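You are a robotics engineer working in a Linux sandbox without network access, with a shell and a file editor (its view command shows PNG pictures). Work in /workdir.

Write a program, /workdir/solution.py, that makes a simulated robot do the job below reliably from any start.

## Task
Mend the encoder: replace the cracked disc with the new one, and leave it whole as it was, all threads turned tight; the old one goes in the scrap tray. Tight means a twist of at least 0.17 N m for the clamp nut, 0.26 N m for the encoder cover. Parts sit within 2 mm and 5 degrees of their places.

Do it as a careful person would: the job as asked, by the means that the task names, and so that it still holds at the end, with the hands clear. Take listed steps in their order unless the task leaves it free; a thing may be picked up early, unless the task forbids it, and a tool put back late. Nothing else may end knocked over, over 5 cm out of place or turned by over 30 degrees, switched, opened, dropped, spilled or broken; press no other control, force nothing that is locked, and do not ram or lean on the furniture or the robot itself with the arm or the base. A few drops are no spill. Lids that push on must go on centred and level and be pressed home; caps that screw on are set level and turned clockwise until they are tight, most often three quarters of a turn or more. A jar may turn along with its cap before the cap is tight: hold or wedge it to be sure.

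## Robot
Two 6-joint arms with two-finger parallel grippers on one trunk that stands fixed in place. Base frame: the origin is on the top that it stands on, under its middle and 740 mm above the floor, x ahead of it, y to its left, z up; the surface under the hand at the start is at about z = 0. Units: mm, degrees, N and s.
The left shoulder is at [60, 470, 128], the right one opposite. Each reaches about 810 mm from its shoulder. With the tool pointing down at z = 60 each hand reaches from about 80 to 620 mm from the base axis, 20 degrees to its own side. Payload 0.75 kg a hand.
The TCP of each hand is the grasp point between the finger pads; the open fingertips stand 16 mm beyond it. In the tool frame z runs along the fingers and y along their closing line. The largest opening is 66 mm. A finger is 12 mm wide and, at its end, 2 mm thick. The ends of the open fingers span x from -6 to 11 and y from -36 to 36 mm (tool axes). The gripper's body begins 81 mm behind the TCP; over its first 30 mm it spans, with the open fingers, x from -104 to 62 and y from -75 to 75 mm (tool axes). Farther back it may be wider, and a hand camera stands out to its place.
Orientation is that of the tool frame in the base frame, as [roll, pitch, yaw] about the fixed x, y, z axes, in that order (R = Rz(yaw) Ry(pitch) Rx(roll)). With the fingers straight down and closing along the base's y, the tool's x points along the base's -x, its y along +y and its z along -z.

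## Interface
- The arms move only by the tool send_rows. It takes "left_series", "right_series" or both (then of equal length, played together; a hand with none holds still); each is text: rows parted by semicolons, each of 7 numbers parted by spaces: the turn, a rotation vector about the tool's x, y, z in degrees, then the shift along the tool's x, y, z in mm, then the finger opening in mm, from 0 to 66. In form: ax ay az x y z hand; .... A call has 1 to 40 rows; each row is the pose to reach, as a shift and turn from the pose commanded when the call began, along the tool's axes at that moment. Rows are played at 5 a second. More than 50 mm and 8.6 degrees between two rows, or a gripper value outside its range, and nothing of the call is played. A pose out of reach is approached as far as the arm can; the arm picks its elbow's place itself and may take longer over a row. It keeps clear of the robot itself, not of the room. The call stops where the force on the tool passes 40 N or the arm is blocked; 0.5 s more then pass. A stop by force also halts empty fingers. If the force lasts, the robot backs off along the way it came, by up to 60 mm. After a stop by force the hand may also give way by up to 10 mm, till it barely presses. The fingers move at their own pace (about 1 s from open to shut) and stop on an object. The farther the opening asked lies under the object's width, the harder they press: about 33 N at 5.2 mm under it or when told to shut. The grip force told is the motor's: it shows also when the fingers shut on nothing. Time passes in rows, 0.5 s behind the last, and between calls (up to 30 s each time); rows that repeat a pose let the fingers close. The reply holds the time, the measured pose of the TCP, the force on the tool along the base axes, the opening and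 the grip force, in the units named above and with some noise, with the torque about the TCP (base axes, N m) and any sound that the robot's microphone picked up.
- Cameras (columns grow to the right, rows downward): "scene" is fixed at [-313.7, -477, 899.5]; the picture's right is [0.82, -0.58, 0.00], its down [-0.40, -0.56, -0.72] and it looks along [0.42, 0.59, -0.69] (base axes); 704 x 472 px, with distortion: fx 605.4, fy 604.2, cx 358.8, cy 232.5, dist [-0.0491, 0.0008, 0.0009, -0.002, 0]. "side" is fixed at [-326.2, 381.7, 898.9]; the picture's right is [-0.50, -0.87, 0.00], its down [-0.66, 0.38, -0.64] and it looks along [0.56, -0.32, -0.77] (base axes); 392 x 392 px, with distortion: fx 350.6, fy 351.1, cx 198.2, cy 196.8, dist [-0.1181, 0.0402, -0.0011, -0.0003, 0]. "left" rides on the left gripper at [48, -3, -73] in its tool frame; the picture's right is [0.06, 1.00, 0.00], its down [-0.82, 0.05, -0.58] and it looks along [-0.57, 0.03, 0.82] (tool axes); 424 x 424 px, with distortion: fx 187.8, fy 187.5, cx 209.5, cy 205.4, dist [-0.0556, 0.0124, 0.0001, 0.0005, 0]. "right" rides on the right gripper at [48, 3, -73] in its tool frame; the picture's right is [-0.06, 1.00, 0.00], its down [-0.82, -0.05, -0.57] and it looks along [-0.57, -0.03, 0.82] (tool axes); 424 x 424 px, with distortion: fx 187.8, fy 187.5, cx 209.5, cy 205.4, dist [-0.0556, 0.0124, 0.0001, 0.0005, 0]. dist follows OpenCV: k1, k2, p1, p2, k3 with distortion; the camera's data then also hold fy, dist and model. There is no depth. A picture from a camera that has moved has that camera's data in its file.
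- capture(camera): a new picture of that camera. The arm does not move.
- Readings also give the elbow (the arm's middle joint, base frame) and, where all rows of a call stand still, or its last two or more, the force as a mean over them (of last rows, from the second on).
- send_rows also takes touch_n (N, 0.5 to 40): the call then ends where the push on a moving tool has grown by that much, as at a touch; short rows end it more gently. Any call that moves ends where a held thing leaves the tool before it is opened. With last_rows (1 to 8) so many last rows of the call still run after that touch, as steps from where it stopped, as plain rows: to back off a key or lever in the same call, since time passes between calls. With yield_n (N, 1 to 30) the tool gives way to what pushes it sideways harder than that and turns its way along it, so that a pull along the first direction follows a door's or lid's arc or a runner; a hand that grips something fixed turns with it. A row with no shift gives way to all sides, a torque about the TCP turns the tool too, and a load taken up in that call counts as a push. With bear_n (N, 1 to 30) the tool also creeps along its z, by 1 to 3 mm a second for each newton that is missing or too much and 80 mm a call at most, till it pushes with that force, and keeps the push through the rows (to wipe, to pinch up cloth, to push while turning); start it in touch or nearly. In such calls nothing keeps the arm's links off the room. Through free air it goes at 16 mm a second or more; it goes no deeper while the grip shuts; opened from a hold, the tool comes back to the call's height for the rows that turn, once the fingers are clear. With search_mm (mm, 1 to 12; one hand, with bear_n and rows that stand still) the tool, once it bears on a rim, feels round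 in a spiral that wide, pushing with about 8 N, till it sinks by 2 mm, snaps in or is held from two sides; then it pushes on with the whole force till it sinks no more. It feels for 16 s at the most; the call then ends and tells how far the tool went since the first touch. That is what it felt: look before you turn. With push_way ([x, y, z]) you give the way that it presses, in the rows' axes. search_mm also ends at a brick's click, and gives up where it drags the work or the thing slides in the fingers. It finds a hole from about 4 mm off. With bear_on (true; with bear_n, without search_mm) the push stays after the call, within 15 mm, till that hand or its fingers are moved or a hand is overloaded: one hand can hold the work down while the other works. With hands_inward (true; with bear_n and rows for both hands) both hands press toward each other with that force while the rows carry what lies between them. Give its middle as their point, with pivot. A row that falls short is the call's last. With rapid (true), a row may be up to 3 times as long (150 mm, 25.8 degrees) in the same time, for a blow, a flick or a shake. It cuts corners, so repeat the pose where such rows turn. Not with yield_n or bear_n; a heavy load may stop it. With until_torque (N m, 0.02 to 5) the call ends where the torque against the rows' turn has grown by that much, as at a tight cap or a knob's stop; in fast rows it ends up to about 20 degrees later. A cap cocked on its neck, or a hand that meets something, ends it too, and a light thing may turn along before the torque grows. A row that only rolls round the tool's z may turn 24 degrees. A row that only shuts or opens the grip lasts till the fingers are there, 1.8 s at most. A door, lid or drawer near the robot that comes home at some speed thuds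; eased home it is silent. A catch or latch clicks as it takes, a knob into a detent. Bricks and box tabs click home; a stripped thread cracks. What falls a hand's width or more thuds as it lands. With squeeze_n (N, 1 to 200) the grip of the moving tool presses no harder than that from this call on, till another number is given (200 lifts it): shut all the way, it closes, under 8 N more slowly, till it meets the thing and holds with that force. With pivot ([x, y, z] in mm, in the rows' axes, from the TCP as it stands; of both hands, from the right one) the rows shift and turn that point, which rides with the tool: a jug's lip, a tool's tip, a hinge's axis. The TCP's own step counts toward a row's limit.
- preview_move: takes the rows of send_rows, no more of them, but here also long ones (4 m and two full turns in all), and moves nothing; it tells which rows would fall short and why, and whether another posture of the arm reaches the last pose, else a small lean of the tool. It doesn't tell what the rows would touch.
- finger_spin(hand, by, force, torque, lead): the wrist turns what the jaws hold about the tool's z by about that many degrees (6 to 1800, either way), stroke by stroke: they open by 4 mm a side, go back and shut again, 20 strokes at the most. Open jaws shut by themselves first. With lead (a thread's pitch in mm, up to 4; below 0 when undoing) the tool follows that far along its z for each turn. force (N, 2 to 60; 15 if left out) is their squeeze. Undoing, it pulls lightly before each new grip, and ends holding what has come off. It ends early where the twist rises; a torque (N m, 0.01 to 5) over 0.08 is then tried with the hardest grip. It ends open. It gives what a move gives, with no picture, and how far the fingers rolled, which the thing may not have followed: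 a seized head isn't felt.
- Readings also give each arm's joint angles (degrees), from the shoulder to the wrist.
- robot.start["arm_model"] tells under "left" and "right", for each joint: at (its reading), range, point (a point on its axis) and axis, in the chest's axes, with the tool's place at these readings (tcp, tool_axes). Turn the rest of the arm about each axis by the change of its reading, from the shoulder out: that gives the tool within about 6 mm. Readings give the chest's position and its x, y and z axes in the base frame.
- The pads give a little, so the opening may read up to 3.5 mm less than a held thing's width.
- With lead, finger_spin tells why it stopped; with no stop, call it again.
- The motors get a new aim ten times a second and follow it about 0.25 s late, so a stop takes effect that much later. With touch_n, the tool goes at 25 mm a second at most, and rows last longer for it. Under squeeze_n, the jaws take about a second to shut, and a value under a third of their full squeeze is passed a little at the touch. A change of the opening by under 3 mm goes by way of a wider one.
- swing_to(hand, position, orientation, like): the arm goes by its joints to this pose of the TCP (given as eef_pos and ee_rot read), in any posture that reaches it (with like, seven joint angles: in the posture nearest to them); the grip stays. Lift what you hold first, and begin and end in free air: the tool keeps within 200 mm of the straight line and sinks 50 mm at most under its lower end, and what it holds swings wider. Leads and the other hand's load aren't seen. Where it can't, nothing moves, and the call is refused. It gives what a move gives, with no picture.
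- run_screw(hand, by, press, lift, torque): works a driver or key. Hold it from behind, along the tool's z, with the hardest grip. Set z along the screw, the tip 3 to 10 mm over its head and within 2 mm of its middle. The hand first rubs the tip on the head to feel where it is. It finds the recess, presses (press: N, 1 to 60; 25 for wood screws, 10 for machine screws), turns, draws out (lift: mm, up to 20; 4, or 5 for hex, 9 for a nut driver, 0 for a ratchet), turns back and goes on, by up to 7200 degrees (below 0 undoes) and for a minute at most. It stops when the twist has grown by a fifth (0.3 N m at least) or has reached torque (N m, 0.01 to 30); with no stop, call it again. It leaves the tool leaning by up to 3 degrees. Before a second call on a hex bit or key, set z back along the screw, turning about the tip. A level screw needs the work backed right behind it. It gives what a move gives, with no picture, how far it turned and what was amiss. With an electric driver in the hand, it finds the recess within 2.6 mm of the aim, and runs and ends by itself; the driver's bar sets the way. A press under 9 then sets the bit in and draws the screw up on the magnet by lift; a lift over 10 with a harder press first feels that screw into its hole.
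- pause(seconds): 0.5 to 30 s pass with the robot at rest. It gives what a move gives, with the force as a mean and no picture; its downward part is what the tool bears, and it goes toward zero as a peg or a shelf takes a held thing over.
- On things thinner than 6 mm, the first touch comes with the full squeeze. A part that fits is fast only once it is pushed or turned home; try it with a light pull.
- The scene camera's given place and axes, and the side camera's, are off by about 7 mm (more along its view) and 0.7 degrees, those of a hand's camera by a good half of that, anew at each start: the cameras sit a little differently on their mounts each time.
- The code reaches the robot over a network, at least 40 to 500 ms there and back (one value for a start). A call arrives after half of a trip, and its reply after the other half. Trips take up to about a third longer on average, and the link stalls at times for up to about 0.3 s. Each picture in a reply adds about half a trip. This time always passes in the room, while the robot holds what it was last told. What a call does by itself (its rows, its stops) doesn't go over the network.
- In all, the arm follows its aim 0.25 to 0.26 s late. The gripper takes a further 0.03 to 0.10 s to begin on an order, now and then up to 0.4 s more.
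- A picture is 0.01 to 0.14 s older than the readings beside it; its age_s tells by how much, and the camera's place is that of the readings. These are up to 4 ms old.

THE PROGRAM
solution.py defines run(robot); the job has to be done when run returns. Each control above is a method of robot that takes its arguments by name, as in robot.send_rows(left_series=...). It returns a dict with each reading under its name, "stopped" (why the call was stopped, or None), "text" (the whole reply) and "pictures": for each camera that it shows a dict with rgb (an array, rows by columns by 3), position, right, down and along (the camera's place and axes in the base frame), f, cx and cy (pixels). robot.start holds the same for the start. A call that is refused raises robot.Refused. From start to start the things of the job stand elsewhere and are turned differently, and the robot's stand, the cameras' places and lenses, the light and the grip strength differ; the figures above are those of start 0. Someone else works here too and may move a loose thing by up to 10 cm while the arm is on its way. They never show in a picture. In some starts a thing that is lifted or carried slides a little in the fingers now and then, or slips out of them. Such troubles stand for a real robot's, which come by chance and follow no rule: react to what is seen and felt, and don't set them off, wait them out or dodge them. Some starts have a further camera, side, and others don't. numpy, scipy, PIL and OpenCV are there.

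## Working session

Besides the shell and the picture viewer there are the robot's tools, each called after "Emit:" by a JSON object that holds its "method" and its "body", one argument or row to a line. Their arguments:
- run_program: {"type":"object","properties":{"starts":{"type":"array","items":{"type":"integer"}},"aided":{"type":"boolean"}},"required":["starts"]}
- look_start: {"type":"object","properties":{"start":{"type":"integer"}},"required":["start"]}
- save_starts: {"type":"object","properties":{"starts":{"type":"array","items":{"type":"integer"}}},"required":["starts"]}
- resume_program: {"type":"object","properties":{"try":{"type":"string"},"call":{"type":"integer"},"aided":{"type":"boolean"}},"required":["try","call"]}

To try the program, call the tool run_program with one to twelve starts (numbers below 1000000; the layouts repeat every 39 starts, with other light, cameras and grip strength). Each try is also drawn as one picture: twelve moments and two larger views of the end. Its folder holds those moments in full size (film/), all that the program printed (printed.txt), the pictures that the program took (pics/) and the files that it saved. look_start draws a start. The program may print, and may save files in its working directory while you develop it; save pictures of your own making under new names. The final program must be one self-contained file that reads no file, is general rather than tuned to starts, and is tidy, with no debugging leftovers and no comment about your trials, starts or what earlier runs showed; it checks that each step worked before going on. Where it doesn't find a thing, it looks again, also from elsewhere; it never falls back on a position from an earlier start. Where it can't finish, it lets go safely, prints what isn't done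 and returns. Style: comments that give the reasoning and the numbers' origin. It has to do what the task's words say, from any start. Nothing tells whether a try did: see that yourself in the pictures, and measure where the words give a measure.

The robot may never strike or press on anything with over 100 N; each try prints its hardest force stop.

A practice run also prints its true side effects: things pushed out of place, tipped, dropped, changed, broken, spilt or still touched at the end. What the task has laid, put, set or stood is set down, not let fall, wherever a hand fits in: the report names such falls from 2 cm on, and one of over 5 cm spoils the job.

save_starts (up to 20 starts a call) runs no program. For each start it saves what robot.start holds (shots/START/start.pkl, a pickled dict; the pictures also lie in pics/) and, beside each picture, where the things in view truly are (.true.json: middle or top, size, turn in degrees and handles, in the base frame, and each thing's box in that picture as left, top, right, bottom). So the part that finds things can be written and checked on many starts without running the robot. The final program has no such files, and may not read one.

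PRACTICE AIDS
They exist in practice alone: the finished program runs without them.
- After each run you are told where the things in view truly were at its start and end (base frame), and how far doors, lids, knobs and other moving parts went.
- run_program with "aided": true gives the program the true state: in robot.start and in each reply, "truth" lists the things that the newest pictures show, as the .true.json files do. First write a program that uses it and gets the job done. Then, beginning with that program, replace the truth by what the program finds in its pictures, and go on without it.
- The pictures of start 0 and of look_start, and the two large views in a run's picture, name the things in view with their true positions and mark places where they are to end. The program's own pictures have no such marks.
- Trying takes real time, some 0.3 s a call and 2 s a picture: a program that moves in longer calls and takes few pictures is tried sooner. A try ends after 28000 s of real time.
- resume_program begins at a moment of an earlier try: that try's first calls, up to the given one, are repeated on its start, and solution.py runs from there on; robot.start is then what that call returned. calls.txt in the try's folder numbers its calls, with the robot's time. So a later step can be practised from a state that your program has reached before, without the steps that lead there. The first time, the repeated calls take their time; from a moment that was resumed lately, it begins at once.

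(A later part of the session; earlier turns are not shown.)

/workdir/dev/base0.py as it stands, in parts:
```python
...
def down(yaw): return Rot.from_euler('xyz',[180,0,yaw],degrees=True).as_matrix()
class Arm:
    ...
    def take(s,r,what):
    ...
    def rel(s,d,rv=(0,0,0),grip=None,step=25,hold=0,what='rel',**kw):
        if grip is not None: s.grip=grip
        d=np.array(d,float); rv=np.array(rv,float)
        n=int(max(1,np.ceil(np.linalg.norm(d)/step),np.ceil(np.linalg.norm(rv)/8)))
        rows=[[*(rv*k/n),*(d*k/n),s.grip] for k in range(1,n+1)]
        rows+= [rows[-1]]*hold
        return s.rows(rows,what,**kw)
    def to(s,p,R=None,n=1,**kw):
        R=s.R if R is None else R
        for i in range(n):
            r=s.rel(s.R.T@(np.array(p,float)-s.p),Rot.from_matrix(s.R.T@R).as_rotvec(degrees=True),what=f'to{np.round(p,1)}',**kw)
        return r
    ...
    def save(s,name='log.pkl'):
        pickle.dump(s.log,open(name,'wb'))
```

View /tmp/m.png

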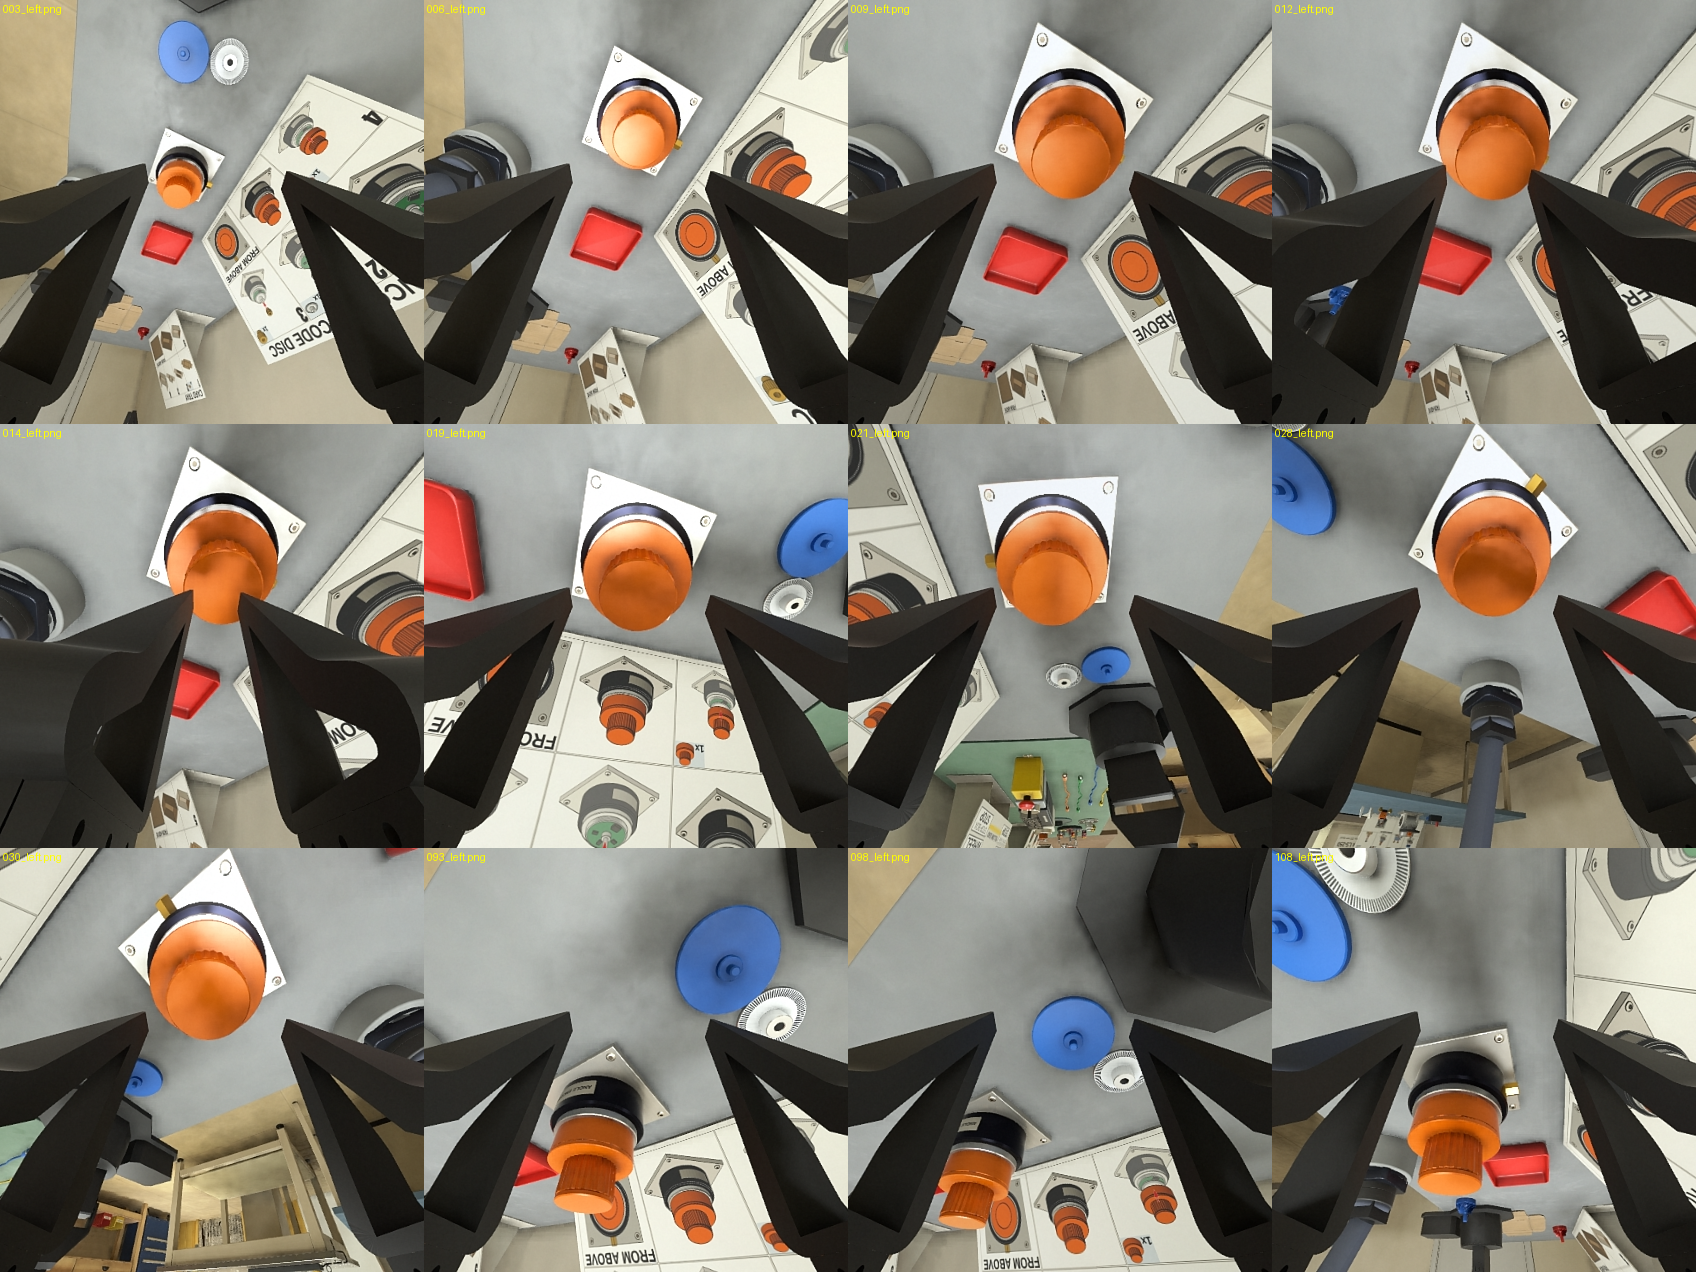

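```bash
cd /workdir && cat > dev/an1.py <<'EOF'
import pickle,json,numpy as np,glob
from scipy.spatial.transform import Rotation as Rot
np.set_printoptions(precision=2,suppress=True,linewidth=200)
L=pickle.load(open('runs/014_start0/log.pkl','rb'))
s=L[0][1]
print({k:(v if k not in('pictures','truth','text') else '..') for k,v in s.items()})
print(L[1][1]['text'])
EOF
python dev/an1.py
```

```text
{'stopped': None, 'text': '..', 'time': 0.0, 'left_eef_pos': [289.4, 386.3, 280.7], 'left_ee_rot': [179.7, -0.9, 180.0], 'left_contact_force': [1.3, 1.0, 0.5], 'left_moment': [0.02, 0.01, 0.0], 'left_gripper_width': 66.0, 'left_gripper_force': 0.0, 'left_joint angles': [20.0, -20.3, 0.0, 100.6, 0.0, 100.6, 19.9], 'left_elbow': [14.9, 485.8, 430.0], 'right_eef_pos': [300.4, -469.8, 323.9], 'right_ee_rot': [-179.9, -1.0, -179.7], 'right_contact_force': [-0.6, 0.4, 0.0], 'right_moment': [-0.01, -0.03, -0.03], 'right_gripper_width': 66.0, 'right_gripper_force': 0.0, 'right_joint angles': [0.1, -19.0, 0.0, 91.1, -0.1, 109.0, -0.3], 'right_elbow': [19.1, -470.0, 431.0], 'chest position': [0.1, -0.0, 128.0], 'chest axes': [[1.0, 0.0, 0.0], [0.0, 1.0, 0.0], [0.0, 0.0, 1.0]], 'truth': '..', 'pictures': '..', 'arm_model': {'left': {'at': [20.0, -20.29, 0.0, 100.64, 0.02, 100.63, 19.94], 'range': [[-175.0, 175.0], [-104.0, 70.0], [0.0, 0.0], [2.0, 178.0], [-175.0, 175.0], [-105.0, 126.0], [-175.0, 175.0]], 'point': [[60.0, 470.0, -48.0], [60.0, 470.0, 0.0], [60.0, 470.0, 0.0], [14.7, 486.5, 302.1], [200.0, 419.0, 335.6], [292.7, 385.3, 352.4], [291.0, 385.9, 247.6]], 'axis': [[0.0, 0.0, -1.0], [0.3421, 0.9397, 0.0], [0.0, 0.0, 0.0], [0.3421, 0.9397, 0.0], [-0.9264, 0.3373, -0.1676], [0.3421, 0.9397, -0.0003], [0.0162, -0.0056, 0.9999]], 'slides': [False, False, False, False, False, False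, False], 'tcp': [289.5, 386.4, 152.6], 'tool_axes': [[-0.9999, 0.0004, 0.0154], [0.0005, 1.0, 0.0056], [-0.0154, 0.0056, -0.9999]]}, 'right': {'at': [0.09, -19.02, 0.0, 91.05, -0.09, 109.03, -0.26], 'range': [[-175.0, 175.0], [-104.0, 70.0], [0.0, 0.0], [2.0, 178.0], [-175.0, 175.0], [-105.0, 126.0], [-175.0, 175.0]], 'point': [[60.0, -470.0, -48.0], [60.0, -470.0, 0.0], [60.0, -470.0, 0.0], [18.5, -470.1, 303.1], [208.8, -469.8, 364.8], [303.9, -469.6, 395.6], [302.0, -469.8, 290.9]], 'axis': [[0.0, 0.0, 1.0], [-0.0016, 1.0, 0.0], [0.0, 0.0, 0.0], [-0.0016, 1.0, 0.0], [0.9512, 0.0016, 0.3086], [-0.0012, 1.0, -0.0015], [-0.0184, -0.0015, -0.9998]], 'slides': [False, False, False, False, False, False, False], 'tcp': [300.3, -469.9, 195.9], 'tool_axes': [[-0.9998, -0.0049, 0.0176], [-0.0049, 1.0, -0.0014], [-0.0176, -0.0015, -0.9998]]}}}
time: 1.1
left_eef_pos: [270.3, 387.4, 315.9]
left_ee_rot: [179.5, -1.5, -180.0]
left_contact_force: [-0.3, 0.6, -2.9]
left_moment: [-0.02, 0.01, -0.07]
left_gripper_width: 66.0
left_gripper_force: 0.0
left_joint angles: [21.3, -21.7, 0.0, 94.8, 0.1, 108.5, 21.3]
left_elbow: [8.0, 490.0, 429.0]
right_eef_pos: [300.1, -469.8, 324.0]
right_ee_rot: [-179.9, -1.1, -179.7]
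right_contact_force: [-0.9, 0.1, -1.2]
right_moment: [-0.03, -0.05, -0.01]
right_gripper_width: 66.0
right_gripper_force: 0.1
right_joint angles: [0.1, -19.0, 0.0, 91.0, -0.1, 109.1, -0.3]
right_elbow: [19.1, -470.0, 431.0]
left joints allow a turn about the tool's z of: [190.0, -150.0]
chest position: [0.1, -0.0, 128.0]
chest axes: [[1.0, 0.0, 0.0], [0.0, 1.0, 0.0], [0.0, 0.0, 1.0]]
```

```bash
cd /workdir && cat > dev/kin.py <<'EOF'
import numpy as np
from scipy.spatial.transform import Rotation as Rot
IDX=[0,1,3,4,5,6]
def T_of(p,R):
    T=np.eye(4); T[:3,:3]=R; T[:3,3]=p; return T
def read_T(r,h='left'):
    return T_of(r[h+'_eef_pos'],Rot.from_euler('xyz',r[h+'_ee_rot'],degrees=True).as_matrix())
class Kin:
    def __init__(s,start):
        m=start['arm_model']['left']; c=np.array(start['chest position'])
        s.q0=np.array(m['at'])[IDX]; s.pt=np.array(m['point'])[IDX]+c; s.ax=np.array(m['axis'])[IDX]
        s.ax/=np.linalg.norm(s.ax,axis=1)[:,None]
        s.T0=read_T(start)
    def fk(s,q):
        T=np.eye(4); A=[];P=[]
        for j in range(6):
            A.append(T[:3,:3]@s.ax[j]); P.append(T[:3,:3]@s.pt[j]+T[:3,3])
            R=Rot.from_rotvec(s.ax[j]*(q[j]-s.q0[j]),degrees=True).as_matrix()
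            T=T@T_of(s.pt[j]-R@s.pt[j],R)
        T=T@s.T0; A=np.array(A);P=np.array(P)
        J=np.vstack([(np.cross(A,T[:3,3]-P)*np.pi/180).T,A.T])
        return T,J
    def ik(s,T,q):
        q=np.array(q,float)
        for i in range(20):
            F,J=s.fk(q)
            e=np.r_[T[:3,3]-F[:3,3],Rot.from_matrix(T[:3,:3]@F[:3,:3].T).as_rotvec(degrees=True)]
            q+=np.clip(np.linalg.solve(J,e),-20,20)
            if abs(e).max()<1e-4:break
        return q
EOF
cat > dev/an2.py <<'EOF'
import pickle,json,numpy as np,glob,sys
sys.path.insert(0,'dev')
from kin import *
np.set_printoptions(precision=2,suppress=True,linewidth=200)
for st in (0,5):
    L=pickle.load(open(f'runs/014_start{st}/log.pkl','rb'))
    K=Kin(L[0][1]); prev=None; C=None
    for what,r in L:
        if 'left_eef_pos' not in r: continue
        q=np.array(r['left_joint angles'])[IDX]; T=read_T(r)
        F,J=K.fk(q); qq=K.ik(T,q)
        if what.startswith('rnd'):
            v=np.array(json.loads(what[4:]))
            if C is None: C=prev.copy(); qc=K.ik(C,q); 
            C=C@T_of(v[3:],Rot.from_rotvec(v[:3],degrees=True).as_matrix())
            qn=K.ik(C,q)
            print('dcmd',qn-qc,'dact',qq-pq,'off',qn-qq,'F',r['left_contact_force']); qc=qn
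        else: print(what,F[:3,3]-T[:3,3],qq-q)
        prev=T; pq=qq
EOF
python dev/an2.py | head -75
```

```text
start [0.19 0.   0.24] [0.   0.01 0.04 0.02 0.03 0.04]
to[269.4 386.3 320.7] [0.01 0.12 0.51] [ 0.05 -0.01  0.11 -0.02 -0.09  0.  ]
to[175. 280. 290.] [0.02 0.27 0.04] [ 0.04  0.03 -0.01 -0.   -0.03  0.1 ]
to[175. 140. 220.] [0.02 0.46 0.21] [ 0.04  0.03  0.   -0.02 -0.11 -0.01]
to[175. 140. 150.] [ 0.28  0.08 -0.13] [ 0.01  0.01 -0.04  0.07  0.06 -0.02]
to[175. 140. 150.] [-0.09  0.42 -0.67] [ 0.02 -0.   -0.13 -0.01  0.06  0.06]
rel [0.17 0.22 0.02] [ 0.05 -0.02  0.02 -0.01 -0.08  0.09]
rel [ 0.21  0.58 -0.19] [ 0.07 -0.03  0.   -0.01 -0.14  0.02]
rel [-0.26  0.29  0.01] [-0.02  0.02 -0.02 -0.01 -0.07  0.02]
roll [-0.03  0.03 -0.09] [-0.    0.01 -0.04 -0.    0.04 -0.06]
roll [ 0.09 -0.41  0.31] [-0.02 -0.02  0.09  0.02 -0.01 -0.11]
roll [-0.05 -0.01  0.11] [-0.01 -0.02  0.04 -0.   -0.06 -0.05]
roll [0.02 0.11 0.11] [ 0.01  0.04 -0.02 -0.    0.01 -0.07]
roll [ 0.03 -0.26  0.4 ] [-0.04  0.01  0.07  0.06 -0.02 -0.04]
roll [0.1  0.01 0.1 ] [-0.03  0.03 -0.01  0.09  0.03 -0.04]
roll [0.09 0.35 0.09] [ 0.01  0.03 -0.02  0.05 -0.05  0.  ]
roll [-0.28  0.42  0.  ] [-0.03  0.1  -0.12  0.01  0.04  0.06]
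to[175. 140. 175.] [-0.38  0.58 -0.39] [-0.03  0.06 -0.15  0.01  0.01 -0.03]
dcmd [ 0.04  0.08 -0.04 -0.29  0.17 -0.  ] dact [-0.01 -0.21  0.02 -0.31 -0.    0.04] off [ 0.06  0.3  -0.06  0.02  0.17 -0.05] F [0.8, -1.2, -2.2]
dcmd [-0.25  0.2  -0.11  0.13 -0.08 -0.52] dact [-0.01  0.02 -0.06 -0.    0.04 -0.01] off [-0.18  0.49 -0.12  0.14  0.04 -0.55] F [-0.1, -0.7, -2.1]
dcmd [-0.21  0.45 -0.87  0.54  0.45 -0.04] dact [-0.12  0.   -0.67  0.19  0.17 -0.26] off [-0.27  0.93 -0.31  0.49  0.33 -0.34] F [-0.8, 2.4, -2.3]
dcmd [ 0.55  2.55 -3.05 -0.48  2.82 -1.19] dact [-0.1   2.02 -3.05 -0.03  2.93 -1.19] off [ 0.39  1.46 -0.31  0.04  0.23 -0.33] F [-1.9, 4.9, -1.7]
dcmd [ 0.32  0.48 -0.6  -0.07  0.17  0.28] dact [ 0.16  0.36 -0.67 -0.1   0.41 -0.03] off [ 0.54  1.58 -0.24  0.07 -0.02 -0.03] F [-1.5, 4.0, -1.3]
dcmd [-0.19 -0.53  0.51  0.91  0.33 -0.6 ] dact [ 0.05  0.06 -0.1   0.5   0.44 -0.01] off [ 0.3   0.98  0.37  0.47 -0.13 -0.62] F [-0.1, 1.3, -0.9]
dcmd [ 0.87 -0.37  0.54  0.16 -1.29  1.46] dact [ 0.51 -0.09  0.08  0.32 -0.8   0.36] off [ 0.66  0.7   0.83  0.31 -0.62  0.48] F [1.2, -0.3, 0.0]
dcmd [-0.51 -3.17  3.96 -0.84 -2.98  0.9 ] dact [ 0.04 -2.69  3.72 -0.5  -3.24  0.69] off [ 0.11  0.22  1.06 -0.02 -0.36  0.7 ] F [1.4, -4.8, 1.5]
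dcmd [-0.03  0.02  0.04 -0.18  0.12  0.12] dact [ 0.   -0.16  0.36 -0.41 -0.3   0.68] off [0.08 0.39 0.74 0.2  0.05 0.14] F [1.8, -5.5, 1.8]
dcmd [ 0.34 -0.58  1.   -0.02 -0.98  0.48] dact [-0.01 -0.44  1.01 -0.01 -0.87  0.49] off [ 0.43  0.25  0.73  0.19 -0.06  0.13] F [2.8, -5.8, 0.8]
dcmd [ 0.4  -0.03 -0.64 -1.    0.9   1.02] dact [ 0.08 -0.07  0.08 -0.89  0.72  0.75] off [ 0.76  0.29 -0.    0.08  0.12  0.4 ] F [1.5, -1.7, -1.8]
dcmd [-1.16  0.68 -3.09  0.53  4.58 -0.74] dact [-0.25 -0.01 -2.64  0.28  4.24 -0.06] off [-0.16  0.98 -0.45  0.33  0.45 -0.28] F [-0.8, 1.9, -2.1]
dcmd [-0.23  0.08 -0.05  0.19 -0.12  0.09] dact [-0.02  0.02 -0.23 -0.    0.22 -0.02] off [-0.36  1.04 -0.27  0.52  0.12 -0.17] F [-1.5, 2.9, -1.8]
dcmd [ 0.1  -0.4   0.73  0.06 -1.07  0.63] dact [-0.02 -0.02  0.03  0.28 -0.82  0.35] off [-0.24  0.66  0.44  0.3  -0.13  0.11] F [0.6, -1.1, 0.0]
dcmd [-0.38 -0.41  0.03  0.    0.78 -0.8 ] dact [-0.1  -0.11 -0.03 -0.09  0.34 -0.09] off [-0.52  0.36  0.49  0.4   0.32 -0.6 ] F [0.8, -5.1, 1.2]
dcmd [-0.25  0.3   1.67  0.55 -3.29 -1.92] dact [-0.59 -0.06  1.38  0.75 -2.64 -1.99] off [-0.18  0.72  0.78  0.2  -0.33 -0.54] F [-0.1, -2.6, 1.3]
dcmd [-0.05 -0.11 -0.12  0.07  0.08 -0.25] dact [-0.09 -0.05  0.2   0.1  -0.34 -0.71] off [-0.13  0.66  0.47  0.18  0.1  -0.08] F [1.1, -4.8, 1.6]
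dcmd [-0.29 -0.14  0.59  0.17 -0.84  0.35] dact [-0.21 -0.01  0.71  0.1  -0.9   0.16] off [-0.21  0.53  0.35  0.25  0.15  0.11] F [1.2, -5.3, 1.1]
dcmd [-0.   -1.36  1.1   0.13  0.09 -0.79] dact [-0.04 -1.27  1.07  0.1  -0.   -0.36] off [-0.18  0.44  0.38  0.27  0.24 -0.33] F [0.7, -4.2, 0.5]
dcmd [-0.55 -1.4   0.63  0.91 -1.06 -1.91] dact [-0.52 -1.42  0.65  0.88 -0.79 -1.8 ] off [-0.22  0.46  0.36  0.3  -0.03 -0.43] F [0.8, -5.2, 1.0]
dcmd [ 0.14  0.02 -0.46  0.11  1.01  0.36] dact [-0.02 -0.46  0.07 -0.    0.39 -0.01] off [-0.05  0.94 -0.17  0.42  0.59 -0.06] F [1.0, -4.0, 0.1]
dcmd [-0.04  0.26 -0.6  -0.23  0.17 -0.23] dact [-0.    0.03 -0.2  -0.01  0.47  0.01] off [-0.09  1.17 -0.57  0.2   0.3  -0.3 ] F [-1.4, 1.9, -3.0]
dcmd [ 0.28  0.05 -0.19 -0.77 -0.18  1.28] dact [ 0.07 -0.05 -0.33 -0.74  0.05  1.22] off [ 0.12  1.27 -0.43  0.17  0.07 -0.24] F [0.2, 1.4, -2.9]
dcmd [ 1.14  3.58 -1.9  -0.63  0.5   1.55] dact [ 1.2   3.13 -2.07 -0.84  0.64  1.36] off [ 0.05  1.73 -0.25  0.39 -0.06 -0.04] F [-1.3, 3.6, -1.9]
dcmd [ 0.01 -0.05  0.02  0.1   0.09  0.25] dact [-0.06  0.24 -0.27  0.41  0.32  0.17] off [ 0.12  1.43  0.03  0.08 -0.29  0.04] F [-1.5, 3.5, -1.2]
dcmd [ 0.4  -0.45  0.16 -0.41  0.12 -0.26] dact [ 0.16  0.05 -0.08 -0.41  0.03  0.03] off [ 0.37  0.94  0.27  0.08 -0.21 -0.24] F [0.3, -2.5, 0.0]
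dcmd [-0.1   1.07 -2.76  0.01  2.5   0.11] dact [ 0.07  0.52 -2.38  0.01  2.35  0.06] off [ 0.2   1.49 -0.12  0.08 -0.06 -0.19] F [-0.1, 4.4, -2.7]
dcmd [-0.91  3.28 -2.94  1.14  3.21 -1.41] dact [-0.48  3.22 -2.67  0.98  2.96 -1.27] off [-0.23  1.55 -0.38  0.25  0.2  -0.33] F [-1.7, 4.4, -1.0]
dcmd [ 0.01  0.09 -0.12  0.03  0.02 -0.04] dact [-0.06  0.14 -0.24  0.1   0.21 -0.07] off [-0.16  1.51 -0.26  0.18  0.01 -0.3 ] F [-1.3, 3.5, -1.4]
dcmd [ 0.06  0.74 -1.07 -0.53  0.61 -0.49] dact [ 0.03  1.22 -1.54 -0.63  0.72 -0.31] off [-0.14  1.03  0.2   0.28 -0.09 -0.48] F [-2.6, 4.0, -1.6]
dcmd [-1.44  0.2  -0.82  2.42  1.53 -0.51] dact [-1.49 -0.   -0.61  2.42  1.29 -0.89] off [-0.08  1.23 -0.01  0.27  0.15 -0.11] F [-1.1, 4.0, -2.5]
dcmd [ 1.75 -4.94  7.97 -2.61 -8.02  2.43] dact [ 1.42 -4.21  7.29 -2.35 -7.46  2.28] off [ 0.25  0.5   0.68  0.02 -0.42  0.05] F [2.7, -5.2, 1.2]
dcmd [ 0.6   0.01 -0.01 -0.35  0.25  0.62] dact [ 0.56 -0.38  0.59 -0.5  -0.4   0.75] off [ 0.29  0.9   0.08  0.17  0.23 -0.08] F [0.9, -5.0, 1.3]
dcmd [-0.19 -0.38  1.09  0.91 -1.2  -0.54] dact [ 0.   -0.17  0.84  0.5  -0.88 -0.29] off [ 0.1   0.68  0.33  0.58 -0.09 -0.32] F [2.6, -5.0, 0.5]
dcmd [-0.95 -0.28 -0.52  1.69 -0.05 -0.99] dact [-0.81 -0.38  0.01  1.83 -0.43 -1.18] off [-0.04  0.78 -0.2   0.44  0.29 -0.12] F [1.3, -3.4, -0.2]
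dcmd [ 1.34 -0.86  0.61 -1.04 -0.02  3.66] dact [ 0.92 -0.94  0.26 -0.78  0.11  3.08] off [0.38 0.87 0.15 0.18 0.16 0.46] F [1.7, -5.3, 1.3]
dcmd [ 0.02  0.02 -0.08  0.01 -0.   -0.15] dact [-0.02 -0.1   0.17  0.    0.03  0.08] off [ 0.42  0.99 -0.1   0.18  0.13  0.23] F [0.9, -2.8, -0.5]
dcmd [ 0.19 -0.29  0.1  -0.28 -0.37  0.01] dact [ 0.01 -0.05  0.05 -0.01 -0.19 -0.09] off [ 0.6   0.75 -0.04 -0.08 -0.06  0.33] F [2.0, -2.0, 0.3]
dcmd [ 0.21  0.58 -0.45  0.34 -0.53  1.95] dact [ 0.12  0.   -0.09  0.12 -0.57  1.68] off [ 0.69  1.33 -0.4   0.14 -0.01  0.6 ] F [-0.5, 3.9, -2.1]
dcmd [-0.43  1.3  -1.13 -1.46  1.78 -3.82] dact [-0.02  0.95 -0.82 -1.38  1.49 -2.92] off [ 0.27  1.68 -0.72  0.06  0.28 -0.29] F [-2.1, 4.3, -1.7]
to[ 85. 250. 150.] [-0.11 -0.14  0.07] [ 0.03 -0.09  0.09 -0.07 -0.09  0.04]
to[ 85. 250.  90.] [-0.27 -0.04 -0.03] [ 0.01 -0.   -0.   -0.1   0.01 -0.01]
to[ 85. 250. 150.] [-0.26  0.18  0.27] [-0.03  0.06  0.01 -0.03 -0.06 -0.09]
to[ 65. 330. 150.] [-0.06 -0.08 -0.01] [-0.08 -0.04  0.02  0.04 -0.01 -0.05]
to[ 65. 330.  90.] [-0.04  0.21  0.03] [ 0.02  0.08 -0.03 -0.03 -0.02 -0.03]
to[ 65. 330. 150.] [ 0.13  0.05 -0.06] [-0.06  0.01 -0.02  0.08  0.01 -0.04]
to[175. 340. 150.] [0.09 0.1  0.13] [-0.06 -0.    0.03  0.09 -0.04 -0.11]
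to[175. 340.  90.] [-0.01  0.2   0.34] [ 0.08  0.07  0.02 -0.04 -0.1   0.13]
to[175. 340. 150.] [-0.18  0.59 -0.2 ] [ 0.07  0.02 -0.05  0.02 -0.09 -0.05]
to[225. 250. 150.] [0.22 0.48 0.37] [ 0.07  0.08 -0.01  0.04 -0.05  0.08]
to[225. 250.  90.] [-0.31  0.07 -0.12] [ 0.01 -0.03  0.01 -0.08 -0.07 -0.02]
to[225. 250. 150.] [ 0.09  0.17 -0.25] [ 0.07 -0.01 -0.04 -0.04  0.03  0.02]
start [-0.33 -0.22 -0.09] [-0.05 -0.01 -0.01 -0.05 -0.05  0.02]
to[238.6 329.7 411.2] [-0.03  0.09  0.18] [-0.   -0.02  0.06  0.02 -0.05  0.02]
to[175. 280. 290.] [-0.05  0.02 -0.19] [ 0.01  0.02 -0.06 -0.02  0.05  0.06]
to[175. 140. 220.] [ 0.02 -0.03  0.04] [ 0.05 -0.01  0.02 -0.09 -0.02  0.01]
to[175. 140. 150.] [-0.09 -0.27  0.48] [-0.03  0.03  0.05 -0.   -0.   -0.  ]
```

```bash
cd /workdir && cat > dev/e11.py <<'EOF'
def run(robot):
    a=Arm(robot)
    try:
        c=np.array(a.truth['encoder cover']['centre'])
        R=down(110)
        a.to(a.p+[-20,0,40])
        a.to([c[0],c[1],220],R,n=1)
        a.to([c[0],c[1],170],R,n=1)
        for k in range(6): a.take(robot.pause(seconds=0.5),'pause')
        for d in ([0,0,10],[0,0,2],[0,0,-2],[0,0,-10],[0,10,0],[0,-2,0],[0,-2,0],[0,-2,0],[0,-4,0],[10,0,0],[-2,0,0],[-2,0,0],[-2,0,0],[-4,0,0]):
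            a.rel(d,what='rnd '+json.dumps([0,0,0,*d]))
            for k in range(4): a.take(robot.pause(seconds=0.5),'pause')
    finally:
        a.save()
        print('\n'*3+' '*2000)
EOF
cat dev/base0.py dev/e11.py > solution.py
```

```text
(no output)
```

Emit:
{"method": "run_program", "body": {
  "starts": [0,5],
  "aided": true
}}

```text
start 0: the program ran to its end; ended at 101 s after 79 calls; force stops 0; side effects: none; picture: runs/015_start0/film.png
truly, at the start (base frame, mm): new disc middle [169.0, 338.0, 8.0], turned -102.0 degrees; encoder cover middle [175.0, 140.0, 82.0], turned -90.0 degrees; encoder scrap top [215.0, -90.0, 4.0], turned -90.0 degrees; leaflet middle [388.0, 174.0, 133.0], turned -88.0 degrees; disc carrier middle [102.0, 316.0, 11.0], turned -82.0 degrees; card tray left back ear middle [234.0, -558.0, 2.0], turned to 0.0 degrees (shut 90.0, open 0.0); card tray left inner wall middle [145.0, -488.0, 2.0], turned to 0.0 degrees (shut 90.0, open 0.0); card tray left wall top middle [145.0, -520.0, 2.0], turned to 0.0 degrees (shut 90.0, open 0.0); leaflet middle [474.0, -680.0, 133.0], turned -90.0 degrees; card tray left outer wall middle [145.0, -552.0, 2.0], turned to 0.0 degrees (shut 90.0, open 0.0); card tray back wall middle [236.0, -680.0, 2.0], turned to 0.0 degrees (shut 90.0, open 0.0); card tray middle [145.0, -680.0, 2.0], turned -90.0 degrees; blue impeller middle [50.0, -320.0, 23.0], turned -79.0 degrees; red impeller middle [320.0, -770.0, 23.0], turned -90.0 degrees
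truly, at the end (base frame, mm): new disc middle [169.0, 338.0, 8.0], turned -102.0 degrees; encoder cover middle [175.0, 140.0, 82.0], turned -90.0 degrees; encoder scrap top [215.0, -90.0, 4.0], turned -90.0 degrees; leaflet middle [388.0, 174.0, 133.0], turned -88.0 degrees; disc carrier middle [102.0, 316.0, 11.0], turned -82.0 degrees; scrap tray middle [215.0, -90.0, 12.0], turned -90.0 degrees; card tray left back ear middle [234.0, -558.0, 2.0], turned to 0.0 degrees (shut 90.0, open 0.0); card tray left inner wall middle [145.0, -488.0, 2.0], turned to 0.0 degrees (shut 90.0, open 0.0); card tray left wall top middle [145.0, -520.0, 2.0], turned to 0.0 degrees (shut 90.0, open 0.0); leaflet middle [474.0, -680.0, 133.0], turned -90.0 degrees; card tray left outer wall middle [145.0, -552.0, 2.0], turned to 0.0 degrees (shut 90.0, open 0.0); card tray back wall middle [236.0, -680.0, 2.0], turned to 0.0 degrees (shut 90.0, open 0.0); card tray middle [145.0, -680.0, 2.0], turned -90.0 degrees; blue impeller middle [50.0, -320.0, 23.0], turned -79.0 degrees; red impeller middle [320.0, -770.0, 23.0], turned -90.0 degrees
truly, parts that move: card tray left back ear turns from 90 (shut) to 0 (open) degrees: 0 at the start, 0 to 0 on the way, 0 at the end; card tray left inner wall turns from 90 (shut) to 0 (open) degrees: 0 at the start, 0 to 0 on the way, 0 at the end; card tray left wall top turns from 90 (shut) to 0 (open) degrees: 0 at the start, 0 to 0 on the way, 0 at the end; card tray left outer wall turns from 90 (shut) to 0 (open) degrees: 0 at the start, 0 to 0 on the way, 0 at the end; card tray back wall turns from 90 (shut) to 0 (open) degrees: 0 at the start, 0 to 0 on the way, 0 at the end
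 []
pause t 97.8 [174.7, 137.8, 169.3] [180.0, 0.5, 109.3] F [-1.7, 2.9, -0.7] M [-0.05, 0.01, -0.02] w 66.0 0.1 q [70.9, -0.7, 0.0, 102.2, 0.0, 78.1, 0.2] None [] []
pause t 99.1 [174.7, 137.7, 169.4] [180.0, 0.5, 109.3] F [-1.5, 3.6, -1.4] M [-0.03, -0.02, -0.01] w 66.0 0.2 q [70.9, -0.7, 0.0, 102.2, 0.0, 78.1, 0.2] None [] []
pause t 100.4 [174.9, 137.5, 169.8] [180.0, 0.5, 109.3] F [-0.7, 4.3, -0.7] M [-0.05, -0.01, -0.03] w 66.0 0.1 q [70.9, -0.7, 0.0, 102.1, 0.0, 78.1, 0.2] None [] []

start 5: the program ran to its end; ended at 84 s after 79 calls; force stops 0; side effects: none; picture: runs/015_start5/film.png
truly, at the start (base frame, mm): new disc middle [115.0, 226.0, 15.0], turned 73.0 degrees; encoder cover middle [175.0, 140.0, 82.0], turned -90.0 degrees; encoder scrap top [215.0, -90.0, 4.0], turned -90.0 degrees; leaflet middle [382.0, 221.0, 133.0], turned -83.0 degrees; card tray left back ear middle [234.0, -558.0, 2.0], turned to 0.0 degrees (shut 90.0, open 0.0); card tray left inner wall middle [145.0, -488.0, 2.0], turned to 0.0 degrees (shut 90.0, open 0.0); leaflet middle [474.0, -680.0, 133.0], turned -90.0 degrees; card tray left wall top middle [145.0, -520.0, 2.0], turned to 0.0 degrees (shut 90.0, open 0.0); card tray left outer wall middle [145.0, -552.0, 2.0], turned to 0.0 degrees (shut 90.0, open 0.0); card tray back wall middle [236.0, -680.0, 2.0], turned to 0.0 degrees (shut 90.0, open 0.0); card tray middle [145.0, -680.0, 2.0], turned -90.0 degrees; blue impeller middle [50.0, -320.0, 23.0], turned -79.0 degrees; disc carrier middle [56.0, 242.0, 11.0], turned -111.0 degrees; red impeller middle [320.0, -770.0, 23.0], turned -90.0 degrees
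truly, at the end (base frame, mm): new disc middle [115.0, 226.0, 15.0], turned 73.0 degrees; encoder cover middle [175.0, 140.0, 82.0], turned -90.0 degrees; encoder scrap top [215.0, -90.0, 4.0], turned -90.0 degrees; disc carrier middle [56.0, 242.0, 11.0], turned -111.0 degrees; leaflet middle [382.0, 221.0, 133.0], turned -83.0 degrees; scrap tray middle [215.0, -90.0, 12.0], turned -90.0 degrees; card tray left back ear middle [234.0, -558.0, 2.0], turned to 0.0 degrees (shut 90.0, open 0.0); card tray left inner wall middle [145.0, -488.0, 2.0], turned to 0.0 degrees (shut 90.0, open 0.0); leaflet middle [474.0, -680.0, 133.0], turned -90.0 degrees; card tray left wall top middle [145.0, -520.0, 2.0], turned to 0.0 degrees (shut 90.0, open 0.0); card tray left outer wall middle [145.0, -552.0, 2.0], turned to 0.0 degrees (shut 90.0, open 0.0); card tray back wall middle [236.0, -680.0, 2.0], turned to 0.0 degrees (shut 90.0, open 0.0); card tray middle [145.0, -680.0, 2.0], turned -90.0 degrees; blue impeller middle [50.0, -320.0, 23.0], turned -79.0 degrees; red impeller middle [320.0, -770.0, 23.0], turned -90.0 degrees
truly, parts that move: card tray left back ear turns from 90 (shut) to 0 (open) degrees: 0 at the start, 0 to 0 on the way, 0 at the end; card tray left inner wall turns from 90 (shut) to 0 (open) degrees: 0 at the start, 0 to 0 on the way, 0 at the end; card tray left wall top turns from 90 (shut) to 0 (open) degrees: 0 at the start, 0 to 0 on the way, 0 at the end; card tray left outer wall turns from 90 (shut) to 0 (open) degrees: 0 at the start, 0 to 0 on the way, 0 at the end; card tray back wall turns from 90 (shut) to 0 (open) degrees: 0 at the start, 0 to 0 on the way, 0 at the end

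pause t 81.9 [173.2, 143.7, 166.1] [179.9, -0.7, 109.3] F [-1.5, 4.1, -0.9] M [-0.07, -0.03, 0.01] w 65.9 0.1 q [70.9, -0.9, 0.0, 103.1, -0.1, 78.6, 0.1] None [] []
pause t 83.0 [173.3, 143.6, 166.2] [179.9, -0.6, 109.3] F [-1.0, 3.2, -0.7] M [-0.03, -0.04, 0.02] w 65.9 0.0 q [70.9, -0.9, 0.0, 103.1, -0.1, 78.6, 0.1] None [] []
pause t 84.1 [173.5, 143.4, 166.5] [179.9, -0.6, 109.3] F [-0.8, 2.6, -1.4] M [-0.05, 0.01, -0.03] w 65.9 0.0 q [70.9, -0.9, 0.0, 103.0, -0.1, 78.6, 0.1] None [] []
```

```bash
cd /workdir && cat > dev/an3.py <<'EOF'
import pickle,json,numpy as np,glob,sys
sys.path.insert(0,'dev')
from kin import *
np.set_printoptions(precision=2,suppress=True,linewidth=200)
for st in (0,5):
    L=pickle.load(open(f'runs/015_start{st}/log.pkl','rb'))
    K=Kin(L[0][1]); prev=None; C=None
    for what,r in L:
        if 'left_eef_pos' not in r: continue
        q=np.array(r['left_joint angles'])[IDX]; T=read_T(r)
        F,J=K.fk(q); qq=K.ik(T,q)
        if what.startswith('rnd'):
            v=np.array(json.loads(what[4:]))
            if C is None: C=prev.copy(); qc=K.ik(C,q); 
            C=C@T_of(v[3:],Rot.from_rotvec(v[:3],degrees=True).as_matrix())
            qn=K.ik(C,q)
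            print('--- cmd',v[3:],'dcmd',qn-qc); qc=qn
        if C is not None: print('   t',r['time'],'off',qc-qq,'tool err',C[:3,:3].T@(T[:3,3]-C[:3,3]),'F',r['left_contact_force'])
        else: print(r['time'],what,T[:3,3],qq)
        prev=T; pq=qq
EOF
python dev/an3.py | head -100
```

```text
0.0 start [289.4 386.3 280.7] [ 20.   -20.29 100.64   0.02 100.63  19.94]
1.1 to[269.4 386.3 320.7] [270.3 387.6 315.8] [ 21.35 -21.65  94.89   0.02 108.51  21.28]
4.3 to[175. 140. 220.] [175.7 142.5 222.2] [71.28 -1.92 93.45 -1.3  89.04  1.95]
5.7 to[175. 140. 170.] [175.2 135.  175.8] [ 71.03  -0.67 100.89  -0.02  78.91  -0.03]
7.0 pause [175.5 135.3 174.9] [ 70.97  -0.68 101.07  -0.02  78.73  -0.09]
8.3 pause [175.5 135.5 174.7] [ 70.96  -0.64 101.06  -0.02  78.8   -0.1 ]
9.6 pause [175.5 135.6 174.5] [ 70.95  -0.65 101.12  -0.02  78.76  -0.01]
11.0 pause [175.4 135.7 174.1] [ 70.96  -0.6  101.13  -0.02  78.79   0.  ]
12.3 pause [175.4 135.8 173.9] [ 70.96  -0.61 101.18  -0.02  78.75  -0.  ]
13.6 pause [175.4 135.9 173.7] [ 70.95  -0.62 101.23  -0.02  78.71  -0.01]
--- cmd [ 0  0 10] dcmd [-0.    0.4   1.47 -0.   -1.87  0.  ]
   t 14.6 off [ 0.04  0.01  0.33 -0.   -0.15  0.04] tool err [-1.04  0.24 -1.79] F [-0.8, -0.2, 2.3]
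   t 15.9 off [ 0.02  0.02  0.09 -0.   -0.01  0.02] tool err [-0.36  0.15 -0.59] F [0.1, -2.5, 1.7]
   t 17.2 off [ 0.05 -0.02  0.1  -0.   -0.08  0.05] tool err [-0.2   0.31 -0.4 ] F [0.0, -0.9, 1.2]
   t 18.5 off [ 0.06 -0.01  0.05 -0.   -0.04  0.06] tool err [-0.11  0.35 -0.2 ] F [0.2, -0.9, 2.2]
   t 19.8 off [ 0.04  0.04 -0.07 -0.    0.03  0.04] tool err [0.25 0.25 0.1 ] F [0.0, -1.1, 1.7]
--- cmd [0 0 2] dcmd [-0.    0.09  0.29 -0.   -0.37  0.  ]
   t 20.8 off [ 0.09 -0.04  0.15 -0.   -0.01  0.09] tool err [-0.69  0.56 -0.49] F [0.1, -1.2, 2.3]
   t 22.1 off [ 0.1  -0.04  0.08 -0.    0.05  0.1 ] tool err [-0.59  0.59 -0.19] F [-0.6, 0.7, 0.5]
   t 23.4 off [ 0.1  -0.03  0.03 -0.    0.1   0.1 ] tool err [-0.49  0.63  0.01] F [-0.5, 0.6, 1.1]
   t 24.7 off [ 0.05 -0.05  0.04 -0.    0.01  0.05] tool err [-0.27  0.28  0.1 ] F [0.6, 0.0, 1.0]
   t 26.0 off [ 0.05 -0.06  0.03 -0.    0.03  0.05] tool err [-0.27  0.28  0.2 ] F [-0.4, 0.7, 1.1]
--- cmd [ 0  0 -2] dcmd [ 0.   -0.09 -0.29  0.    0.37 -0.  ]
   t 27.0 off [ 0.05 -0.15 -0.26 -0.    0.02  0.05] tool err [1.1  0.33 2.29] F [0.2, 0.9, -1.5]
   t 28.3 off [ 0.05 -0.17 -0.24 -0.    0.01  0.05] tool err [1.   0.29 2.29] F [-0.7, 1.4, -0.1]
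   t 29.6 off [ 0.04 -0.18 -0.21 -0.   -0.01  0.04] tool err [0.9  0.26 2.19] F [-0.5, 2.3, -1.5]
   t 30.9 off [ 0.1  -0.18 -0.21 -0.1  -0.01  0.12] tool err [0.9  0.26 2.19] F [-1.3, 1.3, -0.4]
   t 32.2 off [ 0.09 -0.2  -0.19 -0.1  -0.01  0.12] tool err [0.81 0.23 2.19] F [-0.3, 0.5, -1.3]
--- cmd [  0   0 -10] dcmd [ 0.   -0.4  -1.47  0.    1.87 -0.  ]
   t 33.2 off [ 0.11 -0.57 -0.49 -0.1   0.05  0.13] tool err [1.65 0.33 5.98] F [-1.6, 2.8, -1.9]
   t 34.5 off [ 0.1  -0.58 -0.37 -0.1  -0.05  0.12] tool err [1.46 0.27 5.48] F [-0.6, 1.5, -1.9]
   t 35.8 off [ 0.11 -0.61 -0.28 -0.1  -0.11  0.13] tool err [1.23 0.3  5.19] F [0.3, 2.2, -1.9]
   t 37.0 off [ 0.1  -0.56 -0.3  -0.1  -0.04  0.12] tool err [1.13 0.27 4.99] F [-0.5, 1.8, -1.2]
   t 38.3 off [ 0.09 -0.59 -0.23 -0.1  -0.08  0.11] tool err [0.94 0.2  4.79] F [0.0, 1.1, -2.4]
--- cmd [ 0 10  0] dcmd [-1.63  0.02 -0.03  0.02  0.   -1.63]
   t 39.3 off [-0.43 -0.54 -0.31 -0.08  0.04 -0.52] tool err [ 0.8  -2.97  4.89] F [-0.5, -0.6, -0.2]
   t 40.6 off [-0.42 -0.59 -0.23 -0.08  0.21 -0.5 ] tool err [-0.18 -2.89  4.8 ] F [0.6, -0.8, -0.7]
   t 41.9 off [-0.42 -0.59 -0.23 -0.08  0.21 -0.5 ] tool err [-0.18 -2.89  4.8 ] F [0.9, -1.3, -0.8]
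   t 43.2 off [-0.46 -0.51 -0.32  0.02  0.33 -0.56] tool err [-0.12 -2.76  4.8 ] F [0.1, -1.3, -0.9]
   t 44.5 off [-0.46 -0.51 -0.3   0.02  0.31 -0.56] tool err [-0.12 -2.76  4.7 ] F [-0.4, -1.2, -0.6]
--- cmd [ 0 -2  0] dcmd [ 0.33 -0.01  0.01 -0.   -0.    0.33]
   t 45.5 off [-0.11 -0.52 -0.28  0.01  0.31 -0.22] tool err [-0.15 -0.67  4.7 ] F [0.6, 0.0, -0.5]
   t 46.8 off [-0.11 -0.52 -0.27  0.01  0.29 -0.22] tool err [-0.16 -0.67  4.6 ] F [0.7, 0.0, -0.6]
   t 48.1 off [-0.12 -0.53 -0.23  0.01  0.27 -0.22] tool err [-0.25 -0.7   4.5 ] F [0.6, 0.1, -1.8]
   t 49.4 off [-0.12 -0.53 -0.23  0.01  0.27 -0.22] tool err [-0.25 -0.7   4.5 ] F [0.6, -0.8, -0.7]
   t 50.7 off [-0.13 -0.55 -0.2   0.01  0.25 -0.23] tool err [-0.35 -0.73  4.4 ] F [0.4, -0.3, 0.3]
--- cmd [ 0 -2  0] dcmd [ 0.33 -0.01  0.01 -0.   -0.    0.33]
   t 51.7 off [ 0.13 -0.54 -0.18  0.01  0.23 -0.27] tool err [-0.31  0.86  4.3 ] F [0.7, -1.3, -0.4]
   t 53.0 off [ 0.1  -0.53 -0.2   0.01  0.23 -0.3 ] tool err [-0.25  0.67  4.3 ] F [1.7, -1.5, -0.5]
   t 54.3 off [ 0.1  -0.53 -0.2   0.01  0.23 -0.3 ] tool err [-0.25  0.67  4.3 ] F [0.9, -1.4, -0.6]
   t 55.6 off [ 0.09 -0.44 -0.27  0.01  0.31 -0.31] tool err [-0.12  0.61  4.1 ] F [0.7, -1.5, 1.0]
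   t 56.9 off [ 0.08 -0.43 -0.28  0.01  0.31 -0.32] tool err [-0.09  0.51  4.1 ] F [0.8, -0.9, -0.1]
--- cmd [ 0 -2  0] dcmd [ 0.33 -0.    0.01 -0.   -0.    0.33]
   t 57.9 off [ 0.21 -0.45 -0.24  0.01  0.29 -0.19] tool err [-0.2   1.31  4.  ] F [1.1, 0.1, -0.8]
   t 59.2 off [ 0.19 -0.46 -0.23  0.01  0.29 -0.21] tool err [-0.26  1.18  4.  ] F [0.4, -0.6, -0.9]
   t 60.5 off [ 0.19 -0.45 -0.21  0.01  0.27 -0.21] tool err [-0.27  1.18  3.9 ] F [0.7, -0.5, -0.5]
   t 61.8 off [ 0.17 -0.46 -0.18  0.01  0.25 -0.23] tool err [-0.33  1.06  3.8 ] F [0.6, -0.2, 0.2]
   t 63.3 off [ 0.15 -0.46 -0.19  0.01  0.25 -0.25] tool err [-0.3   0.96  3.8 ] F [0.5, -0.9, -0.3]
--- cmd [ 0 -4  0] dcmd [ 0.65 -0.    0.   -0.01 -0.    0.65]
   t 64.3 off [ 0.29 -0.46 -0.15  0.    0.21 -0.11] tool err [-0.36  1.77  3.6 ] F [1.1, 0.0, 0.8]
   t 65.6 off [ 0.22 -0.45 -0.16  0.    0.21 -0.08] tool err [-0.32  1.36  3.6 ] F [1.4, -0.6, 0.4]
   t 66.9 off [ 0.2  -0.44 -0.17  0.    0.21 -0.1 ] tool err [-0.29  1.26  3.6 ] F [0.0, -0.9, 0.2]
   t 68.2 off [ 0.2  -0.44 -0.17  0.    0.21 -0.1 ] tool err [-0.29  1.26  3.6 ] F [0.7, -1.0, 0.3]
   t 69.5 off [ 0.18 -0.41 -0.19  0.    0.2  -0.12] tool err [-0.13  1.1   3.5 ] F [0.2, -0.9, 0.0]
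--- cmd [10  0  0] dcmd [ 0.   -1.84  2.18 -0.   -0.34  0.  ]
   t 70.5 off [ 0.19 -1.05  0.3  -0.    0.15 -0.11] tool err [-2.62  1.16  4.81] F [2.3, -5.2, 1.2]
   t 71.8 off [ 0.18 -1.    0.19 -0.    0.2  -0.12] tool err [-2.27  1.07  5.01] F [2.0, -3.9, 1.3]
   t 73.1 off [ 0.17 -0.96  0.13 -0.    0.23 -0.13] tool err [-2.04  1.04  5.1 ] F [2.9, -4.3, 0.3]
   t 74.4 off [ 0.16 -0.94  0.1  -0.    0.23 -0.14] tool err [-1.92  0.98  5.1 ] F [2.4, -3.5, 0.4]
   t 75.7 off [ 0.15 -0.91  0.08 -0.    0.23 -0.15] tool err [-1.79  0.92  5.1 ] F [1.4, -4.5, 0.8]
--- cmd [-2  0  0] dcmd [-0.    0.37 -0.43  0.    0.06 -0.  ]
   t 76.7 off [ 0.15 -0.56 -0.33 -0.    0.3  -0.15] tool err [0.12 0.88 5.1 ] F [0.6, -2.6, 0.7]
   t 78.0 off [ 0.15 -0.54 -0.35 -0.    0.3  -0.15] tool err [0.21 0.92 5.1 ] F [1.0, -1.0, 0.7]
   t 79.3 off [ 0.13 -0.49 -0.42  0.    0.51 -0.17] tool err [-0.17  0.79  5.1 ] F [-0.1, -1.6, -0.1]
   t 80.6 off [ 0.12 -0.52 -0.38  0.    0.5  -0.18] tool err [-0.36  0.72  5.11] F [0.6, -1.3, 0.8]
   t 81.9 off [ 0.12 -0.5  -0.4   0.    0.51 -0.18] tool err [-0.26  0.75  5.11] F [0.3, -1.3, 0.8]
--- cmd [-2  0  0] dcmd [-0.    0.37 -0.43  0.    0.07 -0.  ]
   t 82.9 off [ 0.12 -0.15 -0.8   0.    0.55 -0.18] tool err [1.64 0.72 5.01] F [-1.1, 2.8, -1.3]
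   t 84.2 off [ 0.11 -0.18 -0.73  0.    0.51 -0.19] tool err [1.45 0.66 4.81] F [-0.4, 3.4, -1.6]
   t 85.5 off [ 0.1  -0.14 -0.75  0.    0.59 -0.2 ] tool err [1.26 0.59 4.71] F [-1.1, 2.9, -0.6]
   t 86.8 off [ 0.11 -0.16 -0.71  0.    0.57 -0.19] tool err [1.13 0.65 4.61] F [-0.3, 2.2, -1.2]
   t 88.1 off [ 0.1  -0.19 -0.65  0.    0.55 -0.2 ] tool err [0.94 0.59 4.52] F [-0.3, 2.4, -0.7]
--- cmd [-2  0  0] dcmd [-0.    0.37 -0.44  0.    0.07 -0.  ]
   t 89.1 off [ 0.09  0.15 -1.    0.    0.55 -0.22] tool err [2.75 0.52 4.22] F [-0.8, 4.5, -2.0]
   t 90.4 off [ 0.07  0.12 -0.95  0.    0.53 -0.23] tool err [2.56 0.46 4.12] F [-0.5, 3.7, -1.9]
   t 91.7 off [ 0.06  0.16 -0.95  0.    0.6  -0.14] tool err [2.37 0.39 3.92] F [-0.6, 3.9, -2.5]
   t 93.0 off [ 0.01  0.1  -0.87  0.    0.57 -0.19] tool err [2.06 0.07 3.83] F [-1.0, 4.0, -1.9]
   t 94.3 off [ 0.02  0.08 -0.83  0.    0.54 -0.18] tool err [1.93 0.13 3.73] F [-0.2, 3.4, -1.5]
--- cmd [-4  0  0] dcmd [-0.    0.73 -0.88  0.    0.14 -0.  ]
   t 95.2 off [-0.    0.09 -1.02  0.    0.63 -0.2 ] tool err [ 2.49 -0.    4.67] F [-0.7, 4.5, -1.2]
   t 96.6 off [ 0.    0.05 -0.94  0.    0.58 -0.2 ] tool err [2.27 0.03 4.47] F [-0.6, 3.4, -1.9]
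   t 97.8 off [-0.01  0.09 -0.96  0.    0.67 -0.21] tool err [ 2.08 -0.04  4.37] F [-1.7, 2.9, -0.7]
   t 99.1 off [-0.01  0.07 -0.92  0.    0.65 -0.21] tool err [ 1.98 -0.07  4.28] F [-1.5, 3.6, -1.4]
   t 100.4 off [ 0.01  0.04 -0.81  0.    0.57 -0.19] tool err [1.72 0.05 3.88] F [-0.7, 4.3, -0.7]
0.0 start [258.6 329.7 371.2] [ 35.25 -15.01  77.69   0.05 118.25  35.12]
1.0 to[238.6 329.7 411.2] [240.4 330.9 404.8] [ 37.6  -14.22  69.46   0.12 125.55  37.42]
3.8 to[175. 140. 220.] [176.1 138.  225.2] [71.03 -1.72 92.62 -0.51 88.8   1.79]
5.0 to[175. 140. 170.] [173.7 138.8 170.9] [ 71.18  -0.55 101.68  -0.2   79.16   1.07]
6.1 pause [173.7 138.5 169.6] [ 71.2   -0.45 101.82  -0.2   78.92   1.08]
7.2 pause [173.6 138.5 169.4] [ 71.21  -0.45 101.86  -0.2   78.88   1.1 ]Exception ignored on flushing sys.stdout:
BrokenPipeError: [Errno 32] Broken pipe
```

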